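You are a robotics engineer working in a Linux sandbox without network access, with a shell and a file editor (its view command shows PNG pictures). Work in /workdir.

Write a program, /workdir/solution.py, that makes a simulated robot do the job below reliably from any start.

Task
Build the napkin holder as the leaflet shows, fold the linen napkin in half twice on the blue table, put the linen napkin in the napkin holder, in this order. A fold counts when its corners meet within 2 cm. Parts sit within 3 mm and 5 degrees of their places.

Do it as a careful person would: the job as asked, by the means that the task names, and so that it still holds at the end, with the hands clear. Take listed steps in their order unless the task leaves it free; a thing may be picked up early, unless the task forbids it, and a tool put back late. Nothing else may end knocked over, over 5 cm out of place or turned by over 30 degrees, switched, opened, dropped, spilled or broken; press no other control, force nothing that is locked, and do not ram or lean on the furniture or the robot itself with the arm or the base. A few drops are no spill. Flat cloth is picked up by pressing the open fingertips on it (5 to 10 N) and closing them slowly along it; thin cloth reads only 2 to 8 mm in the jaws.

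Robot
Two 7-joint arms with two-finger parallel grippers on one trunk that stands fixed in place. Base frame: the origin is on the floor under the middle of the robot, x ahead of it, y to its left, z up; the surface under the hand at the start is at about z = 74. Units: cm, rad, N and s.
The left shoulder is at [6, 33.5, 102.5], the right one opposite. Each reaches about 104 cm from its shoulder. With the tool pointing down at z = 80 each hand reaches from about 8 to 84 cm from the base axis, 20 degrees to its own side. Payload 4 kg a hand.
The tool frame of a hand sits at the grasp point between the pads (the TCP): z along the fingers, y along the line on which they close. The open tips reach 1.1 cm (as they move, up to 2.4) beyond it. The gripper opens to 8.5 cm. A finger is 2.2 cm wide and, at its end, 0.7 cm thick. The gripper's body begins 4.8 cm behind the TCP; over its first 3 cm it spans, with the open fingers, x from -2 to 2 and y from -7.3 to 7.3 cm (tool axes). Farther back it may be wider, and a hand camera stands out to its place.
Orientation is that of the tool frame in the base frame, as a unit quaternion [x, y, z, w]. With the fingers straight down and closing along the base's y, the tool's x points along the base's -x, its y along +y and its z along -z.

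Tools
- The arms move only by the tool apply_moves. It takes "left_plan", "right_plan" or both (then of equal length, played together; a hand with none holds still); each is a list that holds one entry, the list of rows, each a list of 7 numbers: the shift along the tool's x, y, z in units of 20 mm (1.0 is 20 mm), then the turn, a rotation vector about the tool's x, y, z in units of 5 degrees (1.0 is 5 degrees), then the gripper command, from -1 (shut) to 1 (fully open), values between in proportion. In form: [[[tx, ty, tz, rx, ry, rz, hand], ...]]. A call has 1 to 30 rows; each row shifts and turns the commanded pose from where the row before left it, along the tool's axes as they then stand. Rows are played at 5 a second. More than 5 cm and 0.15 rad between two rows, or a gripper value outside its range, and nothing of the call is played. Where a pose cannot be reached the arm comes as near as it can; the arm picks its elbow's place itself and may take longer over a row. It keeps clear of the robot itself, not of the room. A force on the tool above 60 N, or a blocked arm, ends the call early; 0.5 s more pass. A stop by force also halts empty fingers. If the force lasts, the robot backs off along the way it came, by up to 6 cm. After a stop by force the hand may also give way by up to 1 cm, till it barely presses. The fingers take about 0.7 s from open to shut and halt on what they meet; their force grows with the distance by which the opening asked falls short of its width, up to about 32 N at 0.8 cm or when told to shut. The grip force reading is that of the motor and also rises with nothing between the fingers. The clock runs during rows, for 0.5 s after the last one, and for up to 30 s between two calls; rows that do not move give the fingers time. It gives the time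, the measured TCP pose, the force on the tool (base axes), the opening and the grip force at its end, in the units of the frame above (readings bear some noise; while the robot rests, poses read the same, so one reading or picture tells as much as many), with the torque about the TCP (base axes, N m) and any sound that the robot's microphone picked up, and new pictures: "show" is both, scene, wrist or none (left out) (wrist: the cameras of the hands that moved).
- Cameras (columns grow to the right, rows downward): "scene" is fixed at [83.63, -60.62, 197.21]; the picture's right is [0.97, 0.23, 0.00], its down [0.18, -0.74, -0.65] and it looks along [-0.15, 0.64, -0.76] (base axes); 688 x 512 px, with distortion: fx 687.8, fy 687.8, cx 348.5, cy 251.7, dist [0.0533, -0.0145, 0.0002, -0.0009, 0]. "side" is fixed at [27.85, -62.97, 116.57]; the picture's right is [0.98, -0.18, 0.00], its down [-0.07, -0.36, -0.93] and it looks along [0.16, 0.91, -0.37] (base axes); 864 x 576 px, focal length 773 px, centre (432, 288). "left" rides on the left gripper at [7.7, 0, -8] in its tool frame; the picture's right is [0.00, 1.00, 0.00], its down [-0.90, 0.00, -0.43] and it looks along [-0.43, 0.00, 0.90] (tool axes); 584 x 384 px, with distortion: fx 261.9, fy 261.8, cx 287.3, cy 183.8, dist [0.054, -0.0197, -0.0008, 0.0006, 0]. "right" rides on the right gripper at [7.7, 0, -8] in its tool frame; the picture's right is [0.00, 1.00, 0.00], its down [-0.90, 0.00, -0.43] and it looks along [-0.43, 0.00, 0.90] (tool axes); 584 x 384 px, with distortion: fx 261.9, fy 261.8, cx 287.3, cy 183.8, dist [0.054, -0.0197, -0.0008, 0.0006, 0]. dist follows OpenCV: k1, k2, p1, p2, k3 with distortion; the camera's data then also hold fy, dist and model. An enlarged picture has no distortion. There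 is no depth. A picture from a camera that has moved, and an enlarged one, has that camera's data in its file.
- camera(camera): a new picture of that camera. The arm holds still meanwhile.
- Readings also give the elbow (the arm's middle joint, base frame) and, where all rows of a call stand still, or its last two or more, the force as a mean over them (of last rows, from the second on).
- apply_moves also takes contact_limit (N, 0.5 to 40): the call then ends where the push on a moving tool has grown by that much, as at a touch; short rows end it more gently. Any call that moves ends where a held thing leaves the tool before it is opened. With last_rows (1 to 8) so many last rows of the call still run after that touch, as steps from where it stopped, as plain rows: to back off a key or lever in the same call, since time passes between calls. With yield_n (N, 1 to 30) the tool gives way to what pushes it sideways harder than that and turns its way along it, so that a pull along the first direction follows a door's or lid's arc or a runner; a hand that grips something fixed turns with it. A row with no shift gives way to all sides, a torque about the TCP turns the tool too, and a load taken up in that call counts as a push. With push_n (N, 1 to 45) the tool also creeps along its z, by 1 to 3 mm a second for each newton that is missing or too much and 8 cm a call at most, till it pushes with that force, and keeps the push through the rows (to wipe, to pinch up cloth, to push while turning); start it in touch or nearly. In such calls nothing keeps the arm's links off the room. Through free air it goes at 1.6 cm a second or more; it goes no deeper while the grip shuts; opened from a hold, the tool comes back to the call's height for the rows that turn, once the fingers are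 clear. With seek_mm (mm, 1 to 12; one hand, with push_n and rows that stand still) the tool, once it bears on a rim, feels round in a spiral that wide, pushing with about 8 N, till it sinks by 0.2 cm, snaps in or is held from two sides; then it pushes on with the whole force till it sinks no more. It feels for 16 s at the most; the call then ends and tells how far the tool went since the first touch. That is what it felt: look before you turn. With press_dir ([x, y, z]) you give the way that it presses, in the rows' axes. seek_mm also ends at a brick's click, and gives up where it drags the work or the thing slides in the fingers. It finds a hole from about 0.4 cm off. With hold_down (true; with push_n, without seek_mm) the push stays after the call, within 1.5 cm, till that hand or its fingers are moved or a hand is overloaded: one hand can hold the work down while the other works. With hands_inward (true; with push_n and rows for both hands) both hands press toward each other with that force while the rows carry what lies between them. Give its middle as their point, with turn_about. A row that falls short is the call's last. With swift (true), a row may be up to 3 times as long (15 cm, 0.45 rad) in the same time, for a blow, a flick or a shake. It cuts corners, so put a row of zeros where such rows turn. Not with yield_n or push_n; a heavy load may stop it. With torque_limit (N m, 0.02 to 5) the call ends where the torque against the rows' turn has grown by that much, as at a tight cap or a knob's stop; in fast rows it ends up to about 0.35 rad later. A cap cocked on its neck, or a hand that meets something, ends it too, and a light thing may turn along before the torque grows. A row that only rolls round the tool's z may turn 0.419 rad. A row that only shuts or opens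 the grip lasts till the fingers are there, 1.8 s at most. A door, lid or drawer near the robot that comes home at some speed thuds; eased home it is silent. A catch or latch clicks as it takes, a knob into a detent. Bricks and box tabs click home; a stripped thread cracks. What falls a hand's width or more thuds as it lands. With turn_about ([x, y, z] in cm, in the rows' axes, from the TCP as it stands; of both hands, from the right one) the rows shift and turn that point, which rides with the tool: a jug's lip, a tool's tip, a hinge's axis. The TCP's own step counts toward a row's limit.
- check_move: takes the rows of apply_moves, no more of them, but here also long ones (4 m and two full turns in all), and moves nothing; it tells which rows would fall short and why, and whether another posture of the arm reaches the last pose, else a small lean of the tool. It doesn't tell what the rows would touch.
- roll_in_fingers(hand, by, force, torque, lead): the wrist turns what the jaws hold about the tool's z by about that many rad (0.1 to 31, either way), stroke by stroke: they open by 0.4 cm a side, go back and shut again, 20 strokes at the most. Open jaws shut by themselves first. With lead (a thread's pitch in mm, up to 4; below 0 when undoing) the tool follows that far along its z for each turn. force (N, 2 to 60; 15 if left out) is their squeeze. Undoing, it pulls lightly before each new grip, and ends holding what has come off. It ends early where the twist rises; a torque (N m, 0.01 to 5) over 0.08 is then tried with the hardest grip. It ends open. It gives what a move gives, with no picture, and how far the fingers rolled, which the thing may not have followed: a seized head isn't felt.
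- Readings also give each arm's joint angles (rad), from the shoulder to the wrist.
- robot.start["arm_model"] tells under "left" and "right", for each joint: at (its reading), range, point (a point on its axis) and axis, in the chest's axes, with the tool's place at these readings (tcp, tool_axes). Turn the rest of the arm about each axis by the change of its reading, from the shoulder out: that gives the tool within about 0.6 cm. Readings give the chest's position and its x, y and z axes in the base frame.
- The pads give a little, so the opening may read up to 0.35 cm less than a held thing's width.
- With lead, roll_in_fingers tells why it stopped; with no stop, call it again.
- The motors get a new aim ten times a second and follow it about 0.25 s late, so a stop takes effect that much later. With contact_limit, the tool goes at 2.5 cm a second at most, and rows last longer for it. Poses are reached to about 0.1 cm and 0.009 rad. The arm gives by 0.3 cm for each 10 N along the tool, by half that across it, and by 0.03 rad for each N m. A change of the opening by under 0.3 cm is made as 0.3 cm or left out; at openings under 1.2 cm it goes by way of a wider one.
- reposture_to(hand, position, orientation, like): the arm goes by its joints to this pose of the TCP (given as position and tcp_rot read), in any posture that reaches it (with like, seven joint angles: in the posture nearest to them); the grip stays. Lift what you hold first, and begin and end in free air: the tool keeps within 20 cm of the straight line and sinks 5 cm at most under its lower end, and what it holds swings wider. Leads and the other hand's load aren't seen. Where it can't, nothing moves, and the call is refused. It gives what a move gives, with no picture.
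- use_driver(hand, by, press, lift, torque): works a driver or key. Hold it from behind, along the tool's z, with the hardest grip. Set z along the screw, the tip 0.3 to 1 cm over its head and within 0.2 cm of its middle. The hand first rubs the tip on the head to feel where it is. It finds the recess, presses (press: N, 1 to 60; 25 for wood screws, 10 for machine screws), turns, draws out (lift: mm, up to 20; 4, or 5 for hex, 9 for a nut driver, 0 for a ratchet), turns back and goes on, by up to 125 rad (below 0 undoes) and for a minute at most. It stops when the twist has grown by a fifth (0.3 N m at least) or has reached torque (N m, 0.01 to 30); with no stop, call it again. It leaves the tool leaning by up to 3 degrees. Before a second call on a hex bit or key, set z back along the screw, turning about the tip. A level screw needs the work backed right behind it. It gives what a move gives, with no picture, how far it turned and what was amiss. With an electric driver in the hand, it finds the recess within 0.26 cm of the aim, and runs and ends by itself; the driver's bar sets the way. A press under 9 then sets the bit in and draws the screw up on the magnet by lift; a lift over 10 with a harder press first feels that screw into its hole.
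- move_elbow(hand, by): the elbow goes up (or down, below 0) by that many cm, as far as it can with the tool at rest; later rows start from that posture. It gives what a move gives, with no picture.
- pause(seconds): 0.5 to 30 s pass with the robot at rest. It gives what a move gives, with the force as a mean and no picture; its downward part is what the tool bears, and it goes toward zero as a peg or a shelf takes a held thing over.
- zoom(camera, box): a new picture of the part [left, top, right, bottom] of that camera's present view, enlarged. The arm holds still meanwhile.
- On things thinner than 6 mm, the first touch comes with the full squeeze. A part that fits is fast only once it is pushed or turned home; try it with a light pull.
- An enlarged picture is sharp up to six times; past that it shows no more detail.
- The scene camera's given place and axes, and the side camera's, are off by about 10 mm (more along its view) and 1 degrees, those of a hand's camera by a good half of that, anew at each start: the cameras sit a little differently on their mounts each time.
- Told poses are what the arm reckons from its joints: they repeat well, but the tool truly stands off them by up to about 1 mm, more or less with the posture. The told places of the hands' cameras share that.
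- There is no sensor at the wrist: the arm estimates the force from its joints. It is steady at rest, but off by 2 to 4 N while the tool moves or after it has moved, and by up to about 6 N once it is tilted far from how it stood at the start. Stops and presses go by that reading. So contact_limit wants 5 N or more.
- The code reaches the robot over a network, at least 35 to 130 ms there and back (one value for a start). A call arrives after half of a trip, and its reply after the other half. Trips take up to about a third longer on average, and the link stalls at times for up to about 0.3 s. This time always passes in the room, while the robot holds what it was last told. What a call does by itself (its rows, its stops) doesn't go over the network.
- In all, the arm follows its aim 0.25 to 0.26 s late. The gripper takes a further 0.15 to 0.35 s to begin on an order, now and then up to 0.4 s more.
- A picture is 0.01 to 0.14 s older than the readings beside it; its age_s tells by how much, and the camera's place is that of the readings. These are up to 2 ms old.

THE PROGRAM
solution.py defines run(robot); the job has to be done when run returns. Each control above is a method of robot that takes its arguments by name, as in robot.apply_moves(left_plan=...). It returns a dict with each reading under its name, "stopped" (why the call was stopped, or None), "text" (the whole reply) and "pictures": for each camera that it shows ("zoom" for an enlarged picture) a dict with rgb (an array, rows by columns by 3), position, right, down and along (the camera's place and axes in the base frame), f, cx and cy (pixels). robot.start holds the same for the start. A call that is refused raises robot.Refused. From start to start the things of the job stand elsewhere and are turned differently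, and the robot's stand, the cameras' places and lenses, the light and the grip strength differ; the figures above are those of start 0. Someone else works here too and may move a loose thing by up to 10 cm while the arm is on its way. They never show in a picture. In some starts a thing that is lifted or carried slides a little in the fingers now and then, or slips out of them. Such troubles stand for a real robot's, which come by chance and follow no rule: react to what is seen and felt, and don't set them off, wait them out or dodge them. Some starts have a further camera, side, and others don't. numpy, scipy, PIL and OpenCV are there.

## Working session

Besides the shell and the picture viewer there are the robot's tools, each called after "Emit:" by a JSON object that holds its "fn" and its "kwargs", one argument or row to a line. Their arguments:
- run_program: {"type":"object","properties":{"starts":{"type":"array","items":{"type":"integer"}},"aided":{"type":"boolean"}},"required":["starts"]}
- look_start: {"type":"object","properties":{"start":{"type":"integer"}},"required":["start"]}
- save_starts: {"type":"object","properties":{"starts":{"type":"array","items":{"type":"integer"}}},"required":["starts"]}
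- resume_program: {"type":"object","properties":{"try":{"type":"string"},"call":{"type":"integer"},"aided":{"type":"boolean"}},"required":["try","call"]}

Start 0 reads:
t: 0.0
left_position: [41.42, 44.78, 109.11]
left_tcp_rot: [0.001, 1.0, 0.0, 0.0]
left_ft_force: [0.0, 0.0, 0.0]
left_wrist_torque: [0.0, 0.0, 0.0]
left_gripper_width: 8.53
left_grip_force: 0.0
left_joint angles: [-0.019, 0.143, 0.365, 1.564, -0.052, 1.442, -2.754]
left_elbow: [12.21, 33.71, 144.09]
right_position: [37.62, 0.33, 107.56]
right_tcp_rot: [0.001, 1.0, -0.001, -0.001]
right_ft_force: [0.0, 0.0, 0.0]
right_wrist_torque: [0.0, 0.0, 0.0]
right_gripper_width: 8.53
right_grip_force: 0.1
right_joint angles: [0.864, 0.358, 0.084, 1.321, -0.03, 1.466, 2.358]
right_elbow: [16.0, -22.1, 141.91]
chest position: [-0.01, 0.0, 102.49]
chest axes: [[1.0, -0.0004, 0.0], [0.0004, 1.0, 0.0], [0.0, 0.0, 1.0]]
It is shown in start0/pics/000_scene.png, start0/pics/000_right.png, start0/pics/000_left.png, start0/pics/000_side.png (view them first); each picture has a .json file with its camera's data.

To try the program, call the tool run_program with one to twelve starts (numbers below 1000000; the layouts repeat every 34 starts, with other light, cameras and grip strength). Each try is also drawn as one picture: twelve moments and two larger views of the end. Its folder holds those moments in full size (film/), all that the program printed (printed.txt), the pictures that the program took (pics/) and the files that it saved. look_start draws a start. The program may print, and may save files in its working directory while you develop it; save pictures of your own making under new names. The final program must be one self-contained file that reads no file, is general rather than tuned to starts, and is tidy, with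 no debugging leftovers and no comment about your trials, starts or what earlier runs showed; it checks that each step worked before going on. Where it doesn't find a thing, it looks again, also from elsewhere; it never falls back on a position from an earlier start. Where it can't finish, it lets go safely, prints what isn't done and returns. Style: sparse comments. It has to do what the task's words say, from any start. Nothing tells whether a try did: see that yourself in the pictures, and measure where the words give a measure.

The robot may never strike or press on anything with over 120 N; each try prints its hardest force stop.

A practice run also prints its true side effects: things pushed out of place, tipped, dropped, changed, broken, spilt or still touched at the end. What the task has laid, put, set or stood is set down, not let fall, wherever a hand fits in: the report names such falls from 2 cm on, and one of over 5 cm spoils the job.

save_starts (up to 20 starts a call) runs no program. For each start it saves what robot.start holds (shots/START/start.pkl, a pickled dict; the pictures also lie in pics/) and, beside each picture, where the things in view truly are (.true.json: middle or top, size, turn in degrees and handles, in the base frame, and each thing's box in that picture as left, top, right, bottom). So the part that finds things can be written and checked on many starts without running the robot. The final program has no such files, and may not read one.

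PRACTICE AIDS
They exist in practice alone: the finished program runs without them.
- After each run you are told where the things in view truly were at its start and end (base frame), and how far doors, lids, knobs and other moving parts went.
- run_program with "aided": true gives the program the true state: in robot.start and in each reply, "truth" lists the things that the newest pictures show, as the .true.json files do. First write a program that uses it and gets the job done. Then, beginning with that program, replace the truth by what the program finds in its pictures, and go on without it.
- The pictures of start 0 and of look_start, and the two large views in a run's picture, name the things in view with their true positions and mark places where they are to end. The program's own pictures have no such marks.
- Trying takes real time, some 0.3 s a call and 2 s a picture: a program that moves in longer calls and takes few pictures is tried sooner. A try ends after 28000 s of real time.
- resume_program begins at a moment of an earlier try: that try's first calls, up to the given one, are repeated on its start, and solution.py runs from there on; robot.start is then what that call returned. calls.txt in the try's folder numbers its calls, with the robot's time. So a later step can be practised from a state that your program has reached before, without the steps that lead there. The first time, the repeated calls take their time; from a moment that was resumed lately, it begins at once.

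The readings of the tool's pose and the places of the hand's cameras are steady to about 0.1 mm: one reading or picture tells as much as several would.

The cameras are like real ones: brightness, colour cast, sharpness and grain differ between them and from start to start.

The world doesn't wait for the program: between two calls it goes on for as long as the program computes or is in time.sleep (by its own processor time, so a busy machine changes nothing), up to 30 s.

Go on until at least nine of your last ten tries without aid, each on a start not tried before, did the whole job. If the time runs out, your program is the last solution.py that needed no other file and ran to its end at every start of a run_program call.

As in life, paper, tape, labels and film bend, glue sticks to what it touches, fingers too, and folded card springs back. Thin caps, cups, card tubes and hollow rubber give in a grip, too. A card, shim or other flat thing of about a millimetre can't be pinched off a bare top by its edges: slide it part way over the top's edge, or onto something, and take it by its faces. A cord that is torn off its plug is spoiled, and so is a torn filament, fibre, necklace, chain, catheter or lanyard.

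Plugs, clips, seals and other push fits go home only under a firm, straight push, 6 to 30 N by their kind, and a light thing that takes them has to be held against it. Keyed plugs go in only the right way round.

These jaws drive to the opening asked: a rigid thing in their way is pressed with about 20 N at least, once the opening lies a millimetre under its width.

```bash
cd /workdir; ls -laR . | head -60; nproc; free -g; python3 -c "import sys,cv2,scipy,numpy;print(sys.version,cv2.__version__,scipy.__version__,numpy.__version__)"
```

```text
.:
total 16
drwxr-xr-x  4 agent agent 4096 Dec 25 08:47 .
drwxr-xr-x 22 root  root  4096 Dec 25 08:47 ..
drwxr-xr-x  2 agent agent 4096 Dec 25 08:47 pics
drwxr-xr-x  3 agent agent 4096 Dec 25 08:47 start0

./pics:
total 8
drwxr-xr-x 2 agent agent 4096 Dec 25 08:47 .
drwxr-xr-x 4 agent agent 4096 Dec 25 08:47 ..

./start0:
total 12
drwxr-xr-x 3 agent agent 4096 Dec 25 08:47 .
drwxr-xr-x 4 agent agent 4096 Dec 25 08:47 ..
drwxr-xr-x 2 agent agent 4096 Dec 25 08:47 pics

./start0/pics:
total 1892
drwxr-xr-x 2 agent agent   4096 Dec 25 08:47 .
drwxr-xr-x 3 agent agent   4096 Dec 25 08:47 ..
-rw-r--r-- 1 agent agent    272 Jan  1  1970 000_left.json
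-rw-r--r-- 1 agent agent 342514 Jan  1  1970 000_left.png
-rw-r--r-- 1 agent agent    271 Jan  1  1970 000_right.json
-rw-r--r-- 1 agent agent 336132 Jan  1  1970 000_right.png
-rw-r--r-- 1 agent agent    274 Jan  1  1970 000_scene.json
-rw-r--r-- 1 agent agent 445056 Jan  1  1970 000_scene.png
-rw-r--r-- 1 agent agent    197 Jan  1  1970 000_side.json
-rw-r--r-- 1 agent agent 781441 Jan  1  1970 000_side.png
2
               total        used        free      shared  buff/cache   available
Mem:               3           0           3           0           0           3
Swap:              0           0           0
3.13.15 (main, Aug  5 2026, 12:25:43) [GCC 15.3.0] 4.12.0 1.16.1 2.3.5
```

View /workdir/start0/pics/000_scene.png

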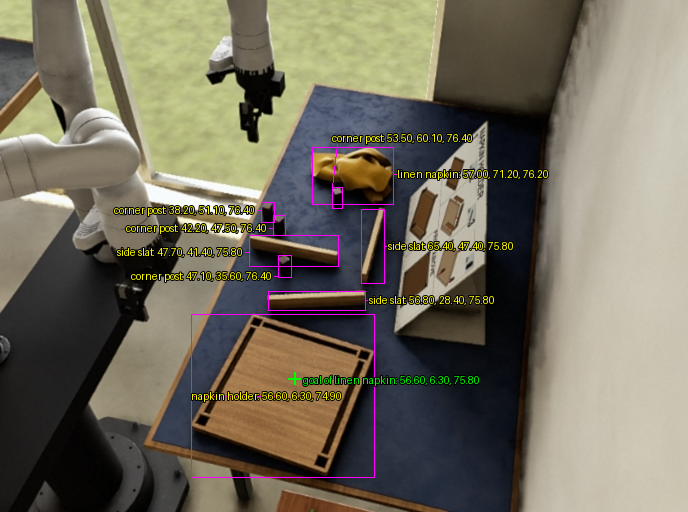

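View /workdir/start0/pics/000_right.png

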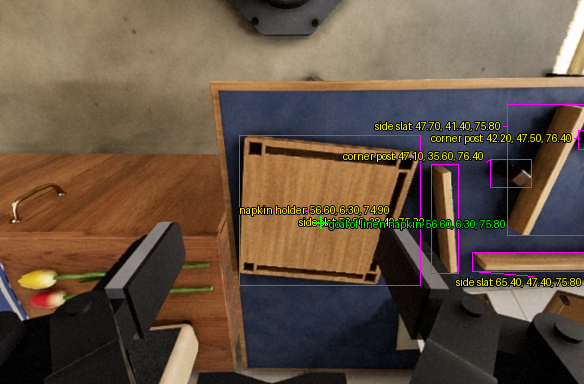

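View /workdir/start0/pics/000_left.png

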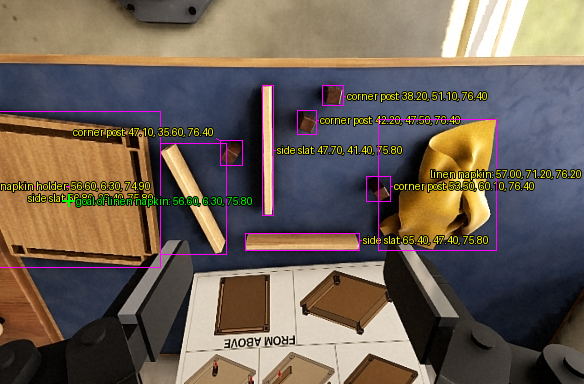

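View /workdir/start0/pics/000_side.png

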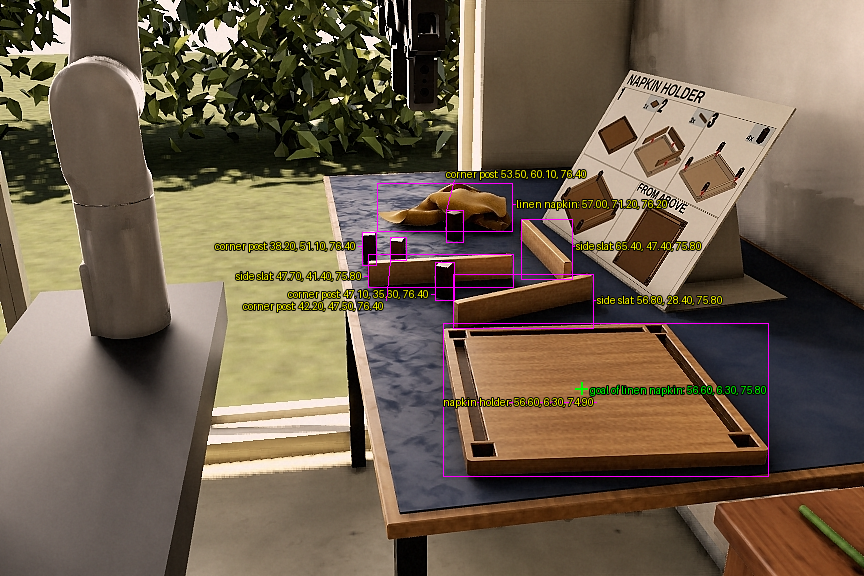

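Emit:
{"fn": "save_starts", "kwargs": {
  "starts": [0,1,2,3,4,5,6,7,8,9,10,11,12,13,14,15,16,17,18,19]
}}

```text
shots/0: start.pkl, pics/000_scene.true.json, pics/000_right.true.json, pics/000_left.true.json, pics/000_side.true.json
shots/1: start.pkl, pics/000_scene.true.json, pics/000_right.true.json, pics/000_left.true.json, pics/000_side.true.json
shots/2: start.pkl, pics/000_scene.true.json, pics/000_right.true.json, pics/000_left.true.json, pics/000_side.true.json
shots/3: start.pkl, pics/000_scene.true.json, pics/000_right.true.json, pics/000_left.true.json, pics/000_side.true.json
shots/4: start.pkl, pics/000_scene.true.json, pics/000_right.true.json, pics/000_left.true.json, pics/000_side.true.json
shots/5: start.pkl, pics/000_scene.true.json, pics/000_right.true.json, pics/000_left.true.json, pics/000_side.true.json
shots/6: start.pkl, pics/000_scene.true.json, pics/000_right.true.json, pics/000_left.true.json, pics/000_side.true.json
shots/7: start.pkl, pics/000_scene.true.json, pics/000_right.true.json, pics/000_left.true.json, pics/000_side.true.json
shots/8: start.pkl, pics/000_scene.true.json, pics/000_right.true.json, pics/000_left.true.json, pics/000_side.true.json
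shots/9: start.pkl, pics/000_scene.true.json, pics/000_right.true.json, pics/000_left.true.json, pics/000_side.true.json
shots/10: start.pkl, pics/000_scene.true.json, pics/000_right.true.json, pics/000_left.true.json, pics/000_side.true.json
shots/11: start.pkl, pics/000_scene.true.json, pics/000_right.true.json, pics/000_left.true.json, pics/000_side.true.json
shots/12: start.pkl, pics/000_scene.true.json, pics/000_right.true.json, pics/000_left.true.json, pics/000_side.true.json
shots/13: start.pkl, pics/000_scene.true.json, pics/000_right.true.json, pics/000_left.true.json, pics/000_side.true.json
shots/14: start.pkl, pics/000_scene.true.json, pics/000_right.true.json, pics/000_left.true.json, pics/000_side.true.json
shots/15: start.pkl, pics/000_scene.true.json, pics/000_right.true.json, pics/000_left.true.json, pics/000_side.true.json
shots/16: start.pkl, pics/000_scene.true.json, pics/000_right.true.json, pics/000_left.true.json, pics/000_side.true.json
shots/17: start.pkl, pics/000_scene.true.json, pics/000_right.true.json, pics/000_left.true.json, pics/000_side.true.json
shots/18: start.pkl, pics/000_scene.true.json, pics/000_right.true.json, pics/000_left.true.json, pics/000_side.true.json
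shots/19: start.pkl, pics/000_scene.true.json, pics/000_right.true.json, pics/000_left.true.json, pics/000_side.true.json
```

```bash
cd /workdir; cat start0/pics/*.json; ls -R shots | head -40
```

```text
{"position": [33.71, 44.87, 117.01], "right": [0.0015, 1.0, -0.0007], "down": [0.9028, -0.001, 0.4301], "along": [0.4301, -0.0013, -0.9028], "f": 261.9, "cx": 287.3, "cy": 183.8, "fy": 261.8, "dist": [0.054, -0.0197, -0.0008, 0.0006, 0], "model": "radial", "age_s": 0.038}{"position": [29.96, 0.25, 115.66], "right": [0.0004, 1.0, -0.0015], "down": [0.9039, 0.0003, 0.4277], "along": [0.4277, -0.0014, -0.9039], "f": 261.9, "cx": 287.3, "cy": 183.8, "fy": 261.8, "dist": [0.054, -0.0197, -0.0008, 0.0006, 0], "model": "radial", "age_s": 0.023}{"position": [83.63, -60.62, 197.21], "right": [0.9727, 0.232, 0.0], "down": [0.1756, -0.7361, -0.6538], "along": [-0.1517, 0.6359, -0.7567], "f": 687.8, "cx": 348.5, "cy": 251.7, "fy": 687.8, "dist": [0.0533, -0.0145, 0.0002, -0.0009, 0], "model": "radial", "age_s": 0.023}{"position": [27.85, -62.97, 116.57], "right": [0.9842, -0.1771, 0.0], "down": [-0.0654, -0.3635, -0.9293], "along": [0.1646, 0.9146, -0.3693], "f": 773.1, "cx": 432.0, "cy": 288.0, "age_s": 0.042}shots:
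0
1
10
11
12
13
14
15
16
17
18
19
2
3
4
5
6
7
8
9

shots/0:
pics
start.pkl

shots/0/pics:
000_left.json
000_left.png
000_left.true.json
000_right.json
000_right.png
000_right.true.json
000_scene.json
000_scene.png
000_scene.true.json
000_side.json
000_side.png
000_side.true.json
```

```bash
cd /workdir; cat shots/0/pics/000_scene.true.json; echo; python3 -c "
import pickle,numpy as np
s=pickle.load(open('shots/0/start.pkl','rb'))
for k,v in s.items():
    if k=='pictures':
        for c,p in v.items(): print(c,{a:(b.shape if hasattr(b,'shape') else b) for a,b in p.items()})
    else: print(k,':',v)
"
```

```text
{"time_s": 0.0, "things": [{"name": "napkin holder", "centre": [56.6, 6.3, 74.9], "size": [27.8, 27.8, 1.8], "yaw": -6.0, "tilt": 0, "foot_top_z": [74.0, 75.8], "box": [191, 314, 374, 477]}, {"name": "corner post", "centre": [38.2, 51.1, 76.4], "size": [2.0, 2.0, 4.8], "yaw": 84.0, "tilt": 0, "foot_top_z": [74.0, 78.8], "box": [261, 202, 274, 222]}, {"name": "corner post", "centre": [47.1, 35.6, 76.4], "size": [2.0, 2.0, 4.8], "yaw": -125.0, "tilt": 0, "foot_top_z": [74.0, 78.8], "box": [278, 255, 291, 277]}, {"name": "corner post", "centre": [53.5, 60.1, 76.4], "size": [2.0, 2.0, 4.8], "yaw": 125.0, "tilt": 0, "foot_top_z": [74.0, 78.8], "box": [332, 187, 342, 208]}, {"name": "corner post", "centre": [42.2, 47.5, 76.4], "size": [2.0, 2.0, 4.8], "yaw": -111.0, "tilt": 0, "foot_top_z": [74.0, 78.8], "box": [273, 215, 285, 235]}, {"name": "side slat", "centre": [56.8, 28.4, 75.8], "size": [21.2, 1.2, 3.6], "yaw": -163.0, "tilt": 0, "foot_top_z": [74.0, 77.6], "box": [268, 291, 365, 310]}, {"name": "side slat", "centre": [47.7, 41.4, 75.8], "size": [21.2, 1.2, 3.6], "yaw": 179.0, "tilt": 0, "foot_top_z": [74.0, 77.6], "box": [249, 235, 338, 266]}, {"name": "side slat",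 "centre": [65.4, 47.4, 75.8], "size": [21.2, 1.2, 3.6], "yaw": -89.0, "tilt": 0, "foot_top_z": [74.0, 77.6], "box": [361, 209, 384, 283]}, {"name": "linen napkin", "centre": [57.0, 71.2, 76.2], "corners": [[62.3, 62.0, 75.5], [64.2, 76.6, 75.4], [42.3, 77.5, 74.2], [44.7, 68.9, 74.6]], "top_z": 79.9, "own_corners": [[57.9, 68.5, 74.6], [64.5, 63.5, 74.9], [65.4, 71.6, 77.6], [42.3, 77.5, 74.2]], "lies_open": 0.24, "box": [312, 147, 393, 204]}, {"name": "blue table", "top": [68.5, 49.0, 74.0], "size": [68.0, 118.0], "yaw": 180.0}, {"name": "napkin holder", "top": [56.6, 6.3, 75.8], "size": [22.4, 22.4], "yaw": -6.0}]}
stopped : None
text : t: 0.0
left_position: [41.42, 44.78, 109.11]
left_tcp_rot: [0.001, 1.0, 0.0, 0.0]
left_ft_force: [0.0, 0.0, 0.0]
left_wrist_torque: [0.0, 0.0, 0.0]
left_gripper_width: 8.53
left_grip_force: 0.0
left_joint angles: [-0.019, 0.143, 0.365, 1.564, -0.052, 1.442, -2.754]
left_elbow: [12.21, 33.71, 144.09]
right_position: [37.62, 0.33, 107.56]
right_tcp_rot: [0.001, 1.0, -0.001, -0.001]
right_ft_force: [0.0, 0.0, 0.0]
right_wrist_torque: [0.0, 0.0, 0.0]
right_gripper_width: 8.53
right_grip_force: 0.1
right_joint angles: [0.864, 0.358, 0.084, 1.321, -0.03, 1.466, 2.358]
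right_elbow: [16.0, -22.1, 141.91]
chest position: [-0.01, 0.0, 102.49]
chest axes: [[1.0, -0.0004, 0.0], [0.0004, 1.0, 0.0], [0.0, 0.0, 1.0]]
t : 0.0
left_position : [41.42, 44.78, 109.11]
left_tcp_rot : [0.001, 1.0, 0.0, 0.0]
left_ft_force : [0.0, 0.0, 0.0]
left_wrist_torque : [0.0, 0.0, 0.0]
left_gripper_width : 8.53
left_grip_force : 0.0
left_joint angles : [-0.019, 0.143, 0.365, 1.564, -0.052, 1.442, -2.754]
left_elbow : [12.21, 33.71, 144.09]
right_position : [37.62, 0.33, 107.56]
right_tcp_rot : [0.001, 1.0, -0.001, -0.001]
right_ft_force : [0.0, 0.0, 0.0]
right_wrist_torque : [0.0, 0.0, 0.0]
right_gripper_width : 8.53
right_grip_force : 0.1
right_joint angles : [0.864, 0.358, 0.084, 1.321, -0.03, 1.466, 2.358]
right_elbow : [16.0, -22.1, 141.91]
chest position : [-0.01, 0.0, 102.49]
chest axes : [[1.0, -0.0004, 0.0], [0.0004, 1.0, 0.0], [0.0, 0.0, 1.0]]
scene {'position': (3,), 'right': (3,), 'down': (3,), 'along': (3,), 'f': 687.8, 'cx': 348.5, 'cy': 251.7, 'fy': 687.8, 'dist': (5,), 'model': 'radial', 'age_s': 0.023, 'rgb': (512, 688, 3)}
right {'position': (3,), 'right': (3,), 'down': (3,), 'along': (3,), 'f': 261.9, 'cx': 287.3, 'cy': 183.8, 'fy': 261.8, 'dist': (5,), 'model': 'radial', 'age_s': 0.023, 'rgb': (384, 584, 3)}
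left {'position': (3,), 'right': (3,), 'down': (3,), 'along': (3,), 'f': 261.9, 'cx': 287.3, 'cy': 183.8, 'fy': 261.8, 'dist': (5,), 'model': 'radial', 'age_s': 0.038, 'rgb': (384, 584, 3)}
side {'position': (3,), 'right': (3,), 'down': (3,), 'along': (3,), 'f': 773.1, 'cx': 432.0, 'cy': 288.0, 'age_s': 0.042, 'rgb': (576, 864, 3)}
arm_model : {'left': {'at': [-0.01868, 0.14364, 0.36442, 1.56434, -0.05201, 1.44251, -2.75378], 'range': [[-3.05433, 3.05433], [-2.19911, 2.19911], [-3.05433, 3.05433], [0.03491, 2.53073], [-3.05433, 3.05433], [-2.04204, 2.04204], [-3.05433, 3.05433]], 'point': [[6.0, 33.0, -12.84], [5.99, 33.54, 0.0], [8.99, 34.23, 20.82], [12.23, 33.7, 41.61], [31.62, 40.89, 38.92], [41.36, 44.83, 37.57], [41.38, 44.81, 20.83]], 'axis': [[0.0, 0.0, -1.0], [-0.0187, 0.9998, 0.0], [0.1431, 0.0027, 0.9897], [-0.37, 0.9276, 0.051], [0.9188, 0.3735, -0.1274], [-0.3767, 0.9263, -0.0006], [0.0008, -0.0003, -1.0]], 'slides': [False, False, False, False, False, False, False], 'tcp': [41.39, 44.8, 6.62], 'tool_axes': [[-1.0, 0.0016, -0.0008], [0.0016, 1.0, -0.0003], [0.0008, -0.0003, -1.0]]}, 'right': {'at': [0.86359, 0.35727, 0.08308, 1.32156, -0.03002, 1.46625, 2.35829], 'range': [[-3.05433, 3.05433], [-2.19911, 2.19911], [-3.05433, 3.05433], [0.03491, 2.53073], [-3.05433, 3.05433], [-2.04204, 2.04204], [-3.05433, 3.05433]], 'point': [[6.0, -33.0, -12.84], [6.41, -33.35, 0.0], [11.67, -28.17, 19.71], [16.0, -22.13, 39.4], [30.25, -7.07, 37.16], [37.7, 0.37, 36.03], [37.65, 0.37, 19.28]], 'axis': [[0.0, 0.0, 1.0], [-0.7602, 0.6497, 0.0], [-0.2272, -0.2658, -0.9369], [-0.7071, 0.7065, -0.029], [-0.705, -0.7011, 0.1067], [-0.7051, 0.7091, 0.0008], [0.0022, 0.0011, 1.0]], 'slides': [False, False, False, False, False, False, False], 'tcp': [37.62, 0.35, 5.08], 'tool_axes':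 [[-1.0, 0.0007, 0.0022], [0.0007, 1.0, -0.0011], [-0.0022, -0.0011, -1.0]]}}
```

Emit:
{"fn": "save_starts", "kwargs": {
  "starts": [20,21,22,23,24,25,26,27,28,29,30,31,32,33]
}}

```text
shots/20: start.pkl, pics/000_scene.true.json, pics/000_right.true.json, pics/000_left.true.json, pics/000_side.true.json
shots/21: start.pkl, pics/000_scene.true.json, pics/000_right.true.json, pics/000_left.true.json, pics/000_side.true.json
shots/22: start.pkl, pics/000_scene.true.json, pics/000_right.true.json, pics/000_left.true.json, pics/000_side.true.json
shots/23: start.pkl, pics/000_scene.true.json, pics/000_right.true.json, pics/000_left.true.json, pics/000_side.true.json
shots/24: start.pkl, pics/000_scene.true.json, pics/000_right.true.json, pics/000_left.true.json, pics/000_side.true.json
shots/25: start.pkl, pics/000_scene.true.json, pics/000_right.true.json, pics/000_left.true.json, pics/000_side.true.json
shots/26: start.pkl, pics/000_scene.true.json, pics/000_right.true.json, pics/000_left.true.json, pics/000_side.true.json
shots/27: start.pkl, pics/000_scene.true.json, pics/000_right.true.json, pics/000_left.true.json, pics/000_side.true.json
shots/28: start.pkl, pics/000_scene.true.json, pics/000_right.true.json, pics/000_left.true.json, pics/000_side.true.json
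shots/29: start.pkl, pics/000_scene.true.json, pics/000_right.true.json, pics/000_left.true.json, pics/000_side.true.json
shots/30: start.pkl, pics/000_scene.true.json, pics/000_right.true.json, pics/000_left.true.json, pics/000_side.true.json
shots/31: start.pkl, pics/000_scene.true.json, pics/000_right.true.json, pics/000_left.true.json, pics/000_side.true.json
shots/32: start.pkl, pics/000_scene.true.json, pics/000_right.true.json, pics/000_left.true.json, pics/000_side.true.json
shots/33: start.pkl, pics/000_scene.true.json, pics/000_right.true.json, pics/000_left.true.json, pics/000_side.true.json
```

```bash
cd /workdir; mkdir -p v; cat > mont.py <<'E'
import sys,cv2,numpy as np
def mont(files,cols,out,w=None,labels=None):
    ims=[]
    for i,f in enumerate(files):
        im=cv2.imread(f) if isinstance(f,str) else f.copy()
        if im is None: im=np.zeros((100,100,3),np.uint8)
        if w: im=cv2.resize(im,(w,int(im.shape[0]*w/im.shape[1])),interpolation=cv2.INTER_AREA if w<im.shape[1] else cv2.INTER_CUBIC)
        l=labels[i] if labels else (f[-28:] if isinstance(f,str) else str(i))
        cv2.putText(im,l,(4,14),cv2.FONT_HERSHEY_SIMPLEX,0.45,(0,0,0),3);cv2.putText(im,l,(4,14),cv2.FONT_HERSHEY_SIMPLEX,0.45,(255,255,255),1)
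        ims.append(im)
    H=max(i.shape[0] for i in ims);W=max(i.shape[1] for i in ims)
    rows=(len(ims)+cols-1)//cols
    M=np.zeros((rows*H,cols*W,3),np.uint8)
    for k,im in enumerate(ims):
        M[k//cols*H:k//cols*H+im.shape[0],k%cols*W:k%cols*W+im.shape[1]]=im
    cv2.imwrite(out,M)
if __name__=='__main__':
    mont(sys.argv[4:],int(sys.argv[2]),sys.argv[1],int(sys.argv[3]) or None)
E
python3 mont.py v/a.jpg 4 480 $(for i in 0 1 2 3 4 5 6 7 8 9 10 11; do echo shots/$i/pics/000_scene.png; done)
python3 mont.py v/b.jpg 4 480 $(for i in 12 13 14 15 16 17 18 19 20 21 22 23; do echo shots/$i/pics/000_scene.png; done)
python3 mont.py v/c.jpg 4 480 $(for i in 24 25 26 27 28 29 30 31 32 33; do echo shots/$i/pics/000_scene.png; done)
python3 - <<'E'
import json,pickle,glob,numpy as np
for i in range(34):
    T={}
    for f in glob.glob(f'shots/{i}/pics/*.true.json'):
        for t in json.load(open(f))['things']:
            T[(t['name'],tuple(t.get('centre',t.get('top'))))]=t
    s=pickle.load(open(f'shots/{i}/start.pkl','rb'))
    print(i,'L',s['left_position'],'R',s['right_position'],list(s['pictures']))
    o=''
    for (n,c),t in sorted(T.items()):
        if n=='linen napkin': o+=f" | nap {c} open {t['lies_open']} top {t['top_z']}"
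        elif n=='blue table': o+=f" | tab {c} {t['size']} {t['yaw']}"
        elif n=='napkin holder' and 'centre' in t: o+=f" | hold {c} {t['size']} {t['yaw']}"
        elif n in('corner post','side slat'): pass
        elif n!='napkin holder': o+=f' | {n}'
    print('   ',o)
    print('   ', [(sum(1 for k in T if k[0]==n), set((tuple(t['size']),t['tilt']) for k,t in T.items() if k[0]==n)) for n in('corner post','side slat')])
E
```

```text
0 L [41.42, 44.78, 109.11] R [37.62, 0.33, 107.56] ['scene', 'right', 'left', 'side']
     | tab (68.5, 49.0, 74.0) [68.0, 118.0] 180.0 | nap (57.0, 71.2, 76.2) open 0.24 top 79.9 | hold (56.6, 6.3, 74.9) [27.8, 27.8, 1.8] -6.0
    [(4, {((2.0, 2.0, 4.8), 0)}), (3, {((21.2, 1.2, 3.6), 0)})]
1 L [46.49, 59.19, 103.14] R [37.54, 1.81, 105.51] ['scene', 'right', 'left', 'side']
     | tab (68.5, 49.0, 74.0) [68.0, 118.0] 180.0 | nap (60.6, 77.9, 76.3) open 0.24 top 80.9 | hold (52.7, 14.7, 74.9) [27.8, 27.8, 1.8] -83.0
    [(4, {((2.0, 2.0, 4.8), 0)}), (3, {((21.2, 1.2, 3.6), 0)})]
2 L [35.63, 54.82, 98.46] R [37.43, 3.72, 99.62] ['scene', 'right', 'left', 'side']
     | tab (68.5, 44.0, 74.0) [68.0, 118.0] 180.0 | nap (48.2, 72.2, 76.1) open 0.24 top 79.8 | hold (53.8, 10.1, 74.9) [27.8, 27.8, 1.8] 178.0
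    [(4, {((2.0, 2.0, 4.8), 0)}), (3, {((21.2, 1.2, 3.6), 0)})]
3 L [50.65, 55.66, 103.18] R [37.33, 4.73, 98.38] ['scene', 'right', 'left', 'side']
     | tab (68.5, 49.0, 74.0) [68.0, 118.0] 180.0 | nap (52.5, 81.9, 76.2) open 0.23 top 80.5 | hold (55.9, 12.4, 74.9) [27.8, 27.8, 1.8] -78.0
    [(4, {((2.0, 2.0, 4.8), 0)}), (3, {((21.2, 1.2, 3.6), 0)})]
4 L [39.7, 48.75, 99.63] R [37.56, 1.85, 101.48] ['scene', 'right', 'left', 'side']
     | tab (68.5, 49.0, 74.0) [68.0, 118.0] 180.0 | nap (54.1, 79.6, 76.0) open 0.25 top 80.6 | hold (55.4, 9.1, 74.9) [27.8, 27.8, 1.8] -14.0
    [(4, {((2.0, 2.0, 4.8), 0)}), (3, {((21.2, 1.2, 3.6), 0)})]
5 L [39.77, 57.03, 108.53] R [37.48, 3.1, 106.69] ['scene', 'right', 'left', 'side']
     | tab (68.5, 49.0, 74.0) [68.0, 118.0] 180.0 | nap (57.4, 77.9, 76.3) open 0.19 top 79.9 | hold (55.4, 14.0, 74.9) [27.8, 27.8, 1.8] -18.0
    [(4, {((2.0, 2.0, 4.8), 0)}), (3, {((21.2, 1.2, 3.6), 0)})]
6 L [41.65, 52.07, 109.07] R [37.66, 0.22, 101.22] ['scene', 'right', 'left', 'side']
     | tab (68.5, 49.0, 74.0) [68.0, 118.0] 180.0 | nap (55.5, 79.4, 76.3) open 0.22 top 80.9 | hold (51.8, 17.3, 74.9) [27.8, 27.8, 1.8] -84.0
    [(4, {((2.0, 2.0, 4.8), 0)}), (3, {((21.2, 1.2, 3.6), 0)})]
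7 L [44.63, 48.42, 107.1] R [37.31, 4.66, 107.52] ['scene', 'right', 'left', 'side']
     | tab (68.5, 54.0, 74.0) [68.0, 118.0] 180.0 | nap (54.7, 81.0, 76.0) open 0.22 top 80.5 | hold (54.8, 13.5, 74.9) [27.8, 27.8, 1.8] 81.0
    [(4, {((2.0, 2.0, 4.8), 0)}), (3, {((21.2, 1.2, 3.6), 0)})]
8 L [44.49, 50.69, 108.71] R [37.6, 0.95, 100.08] ['scene', 'right', 'left', 'side']
     | tab (63.5, 49.0, 74.0) [68.0, 118.0] 180.0 | nap (46.9, 74.8, 76.0) open 0.31 top 80.1 | hold (45.4, 16.2, 74.9) [27.8, 27.8, 1.8] -85.0
    [(4, {((2.0, 2.0, 4.8), 0)}), (3, {((21.2, 1.2, 3.6), 0)})]
9 L [37.21, 51.26, 102.35] R [45.37, 7.44, 105.07] ['scene', 'right', 'left', 'side']
     | tab (68.5, 54.0, 74.0) [68.0, 118.0] 180.0 | nap (53.6, 87.6, 76.1) open 0.25 top 80.0 | hold (51.3, 14.3, 74.9) [27.8, 27.8, 1.8] -86.0
    [(4, {((2.0, 2.0, 4.8), 0)}), (3, {((21.2, 1.2, 3.6), 0)})]
10 L [45.36, 60.04, 107.68] R [37.53, 2.68, 105.82] ['scene', 'right', 'left', 'side']
     | tab (63.5, 49.0, 74.0) [68.0, 118.0] 180.0 | nap (46.4, 79.3, 76.3) open 0.2 top 80.5 | hold (49.3, 13.2, 74.9) [27.8, 27.8, 1.8] 89.0
    [(4, {((2.0, 2.0, 4.8), 0)}), (3, {((21.2, 1.2, 3.6), 0)})]
11 L [38.96, 58.12, 101.67] R [37.42, 4.03, 102.26] ['scene', 'right', 'left', 'side']
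     | tab (68.5, 49.0, 74.0) [68.0, 118.0] 180.0 | nap (54.7, 76.0, 76.0) open 0.22 top 80.5 | hold (54.1, 8.8, 74.9) [27.8, 27.8, 1.8] -109.0
    [(4, {((2.0, 2.0, 4.8), 0)}), (3, {((21.2, 1.2, 3.6), 0)})]
12 L [49.27, 56.92, 101.77] R [37.08, 6.51, 106.9] ['scene', 'right', 'left', 'side']
     | tab (63.5, 54.0, 74.0) [68.0, 118.0] 180.0 | leaflet | nap (53.0, 80.9, 76.1) open 0.24 top 79.8 | hold (47.6, 14.2, 74.9) [27.8, 27.8, 1.8] 84.0
    [(4, {((2.0, 2.0, 4.8), 0)}), (3, {((21.2, 1.2, 3.6), 0)})]
13 L [36.29, 46.41, 100.95] R [37.51, 2.83, 102.61] ['scene', 'right', 'left', 'side']
     | tab (68.5, 49.0, 74.0) [68.0, 118.0] 180.0 | nap (55.6, 78.3, 76.1) open 0.25 top 79.5 | hold (53.9, 18.4, 74.9) [27.8, 27.8, 1.8] 4.0
    [(4, {((2.0, 2.0, 4.8), 0)}), (3, {((21.2, 1.2, 3.6), 0)})]
14 L [43.19, 52.63, 109.09] R [37.39, 4.41, 108.9] ['scene', 'right', 'left', 'side']
     | tab (63.5, 54.0, 74.0) [68.0, 118.0] 180.0 | nap (53.8, 77.5, 75.9) open 0.24 top 79.3 | hold (50.4, 13.1, 74.9) [27.8, 27.8, 1.8] 101.0
    [(4, {((2.0, 2.0, 4.8), 0)}), (3, {((21.2, 1.2, 3.6), 0)})]
15 L [48.56, 59.47, 101.4] R [37.39, 4.03, 104.51] ['scene', 'right', 'left', 'side']
     | tab (68.5, 49.0, 74.0) [68.0, 118.0] 180.0 | nap (54.7, 76.0, 76.0) open 0.22 top 80.5 | hold (53.1, 14.8, 74.9) [27.8, 27.8, 1.8] 139.0
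    [(4, {((2.0, 2.0, 4.8), 0)}), (3, {((21.2, 1.2, 3.6), 0)})]
16 L [51.55, 54.78, 101.27] R [37.56, 1.91, 98.58] ['scene', 'right', 'left', 'side']
     | tab (63.5, 49.0, 74.0) [68.0, 118.0] 180.0 | leaflet | nap (50.5, 72.8, 75.8) open 0.27 top 79.5 | hold (49.5, 8.9, 74.9) [27.8, 27.8, 1.8] 158.0
    [(4, {((2.0, 2.0, 4.8), 0)}), (3, {((21.2, 1.2, 3.6), 0)})]
17 L [39.61, 61.26, 98.46] R [37.61, 0.23, 101.4] ['scene', 'right', 'left', 'side']
     | tab (63.5, 54.0, 74.0) [68.0, 118.0] 180.0 | nap (53.7, 85.9, 76.2) open 0.22 top 79.8 | hold (50.9, 13.4, 74.9) [27.8, 27.8, 1.8] 78.0
    [(4, {((2.0, 2.0, 4.8), 0)}), (3, {((21.2, 1.2, 3.6), 0)})]
18 L [38.96, 57.84, 102.26] R [37.15, 5.9, 107.8] ['scene', 'right', 'left', 'side']
     | tab (68.5, 49.0, 74.0) [68.0, 118.0] 180.0 | nap (53.3, 77.5, 76.1) open 0.22 top 80.2 | hold (53.0, 15.3, 74.9) [27.8, 27.8, 1.8] -92.0
    [(4, {((2.0, 2.0, 4.8), 0)}), (3, {((21.2, 1.2, 3.6), 0)})]
19 L [46.47, 55.65, 105.87] R [37.53, 2.49, 103.09] ['scene', 'right', 'left', 'side']
     | tab (63.5, 49.0, 74.0) [68.0, 118.0] 180.0 | nap (48.8, 78.3, 76.2) open 0.21 top 80.5 | hold (48.1, 11.2, 74.9) [27.8, 27.8, 1.8] 50.0
    [(4, {((2.0, 2.0, 4.8), 0)}), (3, {((21.2, 1.2, 3.6), 0)})]
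20 L [50.73, 54.39, 105.4] R [37.47, 3.06, 100.68] ['scene', 'right', 'left', 'side']
     | tab (68.5, 44.0, 74.0) [68.0, 118.0] -180.0 | nap (55.9, 71.8, 75.9) open 0.24 top 80.1 | hold (55.3, 9.0, 74.9) [27.8, 27.8, 1.8] -80.0
    [(4, {((2.0, 2.0, 4.8), 0)}), (3, {((21.2, 1.2, 3.6), 0)})]
21 L [34.52, 46.23, 101.24] R [36.97, 7.29, 99.77] ['scene', 'right', 'left', 'side']
     | tab (68.5, 44.0, 74.0) [68.0, 118.0] 180.0 | nap (56.5, 75.2, 76.0) open 0.25 top 80.1 | hold (55.7, 10.7, 74.9) [27.8, 27.8, 1.8] 99.0
    [(4, {((2.0, 2.0, 4.8), 0)}), (3, {((21.2, 1.2, 3.6), 0)})]
22 L [43.11, 54.19, 98.43] R [37.61, 0.7, 103.65] ['scene', 'right', 'left', 'side']
     | tab (68.5, 49.0, 74.0) [68.0, 118.0] 180.0 | nap (50.9, 81.2, 76.1) open 0.23 top 79.8 | hold (55.4, 14.1, 74.9) [27.8, 27.8, 1.8] -84.0
    [(4, {((2.0, 2.0, 4.8), 0)}), (3, {((21.2, 1.2, 3.6), 0)})]
23 L [40.74, 50.47, 108.27] R [37.6, 0.46, 98.84] ['scene', 'right', 'left', 'side']
     | tab (68.5, 49.0, 74.0) [68.0, 118.0] 180.0 | nap (57.5, 76.1, 75.9) open 0.25 top 79.5 | hold (53.8, 10.8, 74.9) [27.8, 27.8, 1.8] -34.0
    [(4, {((2.0, 2.0, 4.8), 0)}), (3, {((21.2, 1.2, 3.6), 0)})]
24 L [41.27, 52.82, 109.11] R [37.63, 0.68, 102.59] ['scene', 'right', 'left', 'side']
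     | tab (68.5, 49.0, 74.0) [68.0, 118.0] 180.0 | nap (53.5, 73.3, 76.2) open 0.22 top 80.5 | hold (57.5, 13.7, 74.9) [27.8, 27.8, 1.8] -97.0
    [(4, {((2.0, 2.0, 4.8), 0)}), (3, {((21.2, 1.2, 3.6), 0)})]
25 L [41.9, 55.58, 109.08] R [45.07, 8.9, 105.3] ['scene', 'right', 'left', 'side']
     | tab (68.5, 49.0, 74.0) [68.0, 118.0] 180.0 | nap (59.2, 75.6, 76.3) open 0.23 top 80.9 | hold (52.5, 7.8, 74.9) [27.8, 27.8, 1.8] 92.0
    [(4, {((2.0, 2.0, 4.8), 0)}), (3, {((21.2, 1.2, 3.6), 0)})]
26 L [47.15, 58.55, 104.32] R [37.07, 6.47, 107.32] ['scene', 'right', 'left', 'side']
     | tab (68.5, 44.0, 74.0) [68.0, 118.0] 180.0 | nap (55.8, 75.1, 76.1) open 0.24 top 80.2 | hold (53.8, 7.7, 74.9) [27.8, 27.8, 1.8] -74.0
    [(4, {((2.0, 2.0, 4.8), 0)}), (3, {((21.2, 1.2, 3.6), 0)})]
27 L [45.16, 48.12, 104.78] R [37.67, 0.14, 102.04] ['scene', 'right', 'left', 'side']
     | tab (58.5, 54.0, 74.0) [68.0, 118.0] -180.0 | leaflet | nap (40.6, 84.2, 75.8) open 0.25 top 79.5 | hold (43.9, 13.1, 74.9) [27.8, 27.8, 1.8] -117.0
    [(4, {((2.0, 2.0, 4.8), 0)}), (3, {((21.2, 1.2, 3.6), 0)})]
28 L [42.52, 62.13, 105.19] R [37.25, 5.32, 103.52] ['scene', 'right', 'left', 'side']
     | tab (68.5, 44.0, 74.0) [68.0, 118.0] 180.0 | nap (54.7, 71.0, 76.0) open 0.22 top 80.5 | hold (52.6, 3.4, 74.9) [27.8, 27.8, 1.8] 85.0
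    [(4, {((2.0, 2.0, 4.8), 0)}), (3, {((21.2, 1.2, 3.6), 0)})]
29 L [41.95, 46.66, 108.98] R [37.35, 4.49, 99.93] ['scene', 'right', 'left', 'side']
     | tab (63.5, 49.0, 74.0) [68.0, 118.0] -180.0 | nap (45.6, 76.0, 75.8) open 0.26 top 80.1 | hold (48.6, 16.3, 74.9) [27.8, 27.8, 1.8] -88.0
    [(4, {((2.0, 2.0, 4.8), 0)}), (3, {((21.2, 1.2, 3.6), 0)})]
30 L [47.98, 57.96, 103.42] R [36.97, 6.99, 100.68] ['scene', 'right', 'left', 'side']
     | tab (68.5, 49.0, 74.0) [68.0, 118.0] 180.0 | leaflet | nap (57.6, 80.6, 76.6) open 0.19 top 81.9 | hold (55.1, 15.8, 74.9) [27.8, 27.8, 1.8] -96.0
    [(4, {((2.0, 2.0, 4.8), 0)}), (3, {((21.2, 1.2, 3.6), 0)})]
31 L [33.62, 46.7, 108.32] R [37.24, 5.38, 99.22] ['scene', 'right', 'left', 'side']
     | tab (58.5, 54.0, 74.0) [68.0, 118.0] 180.0 | nap (44.7, 81.0, 76.0) open 0.22 top 80.5 | hold (47.4, 19.9, 74.9) [27.8, 27.8, 1.8] -88.0
    [(4, {((2.0, 2.0, 4.8), 0)}), (3, {((21.2, 1.2, 3.6), 0)})]
32 L [32.54, 48.78, 98.12] R [37.62, 0.99, 101.1] ['scene', 'right', 'left', 'side']
     | tab (68.5, 49.0, 74.0) [68.0, 118.0] 180.0 | nap (56.4, 73.7, 75.8) open 0.24 top 81.4 | hold (55.1, 9.1, 74.9) [27.8, 27.8, 1.8] 15.0
    [(4, {((2.0, 2.0, 4.8), 0)}), (3, {((21.2, 1.2, 3.6), 0)})]
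33 L [41.61, 58.73, 106.3] R [37.36, 4.24, 108.3] ['scene', 'right', 'left', 'side']
     | tab (68.5, 44.0, 74.0) [68.0, 118.0] 180.0 | nap (57.6, 72.1, 75.8) open 0.28 top 79.5 | hold (53.6, 3.5, 74.9) [27.8, 27.8, 1.8] 15.0
    [(4, {((2.0, 2.0, 4.8), 0)}), (3, {((21.2, 1.2, 3.6), 0)})]
```

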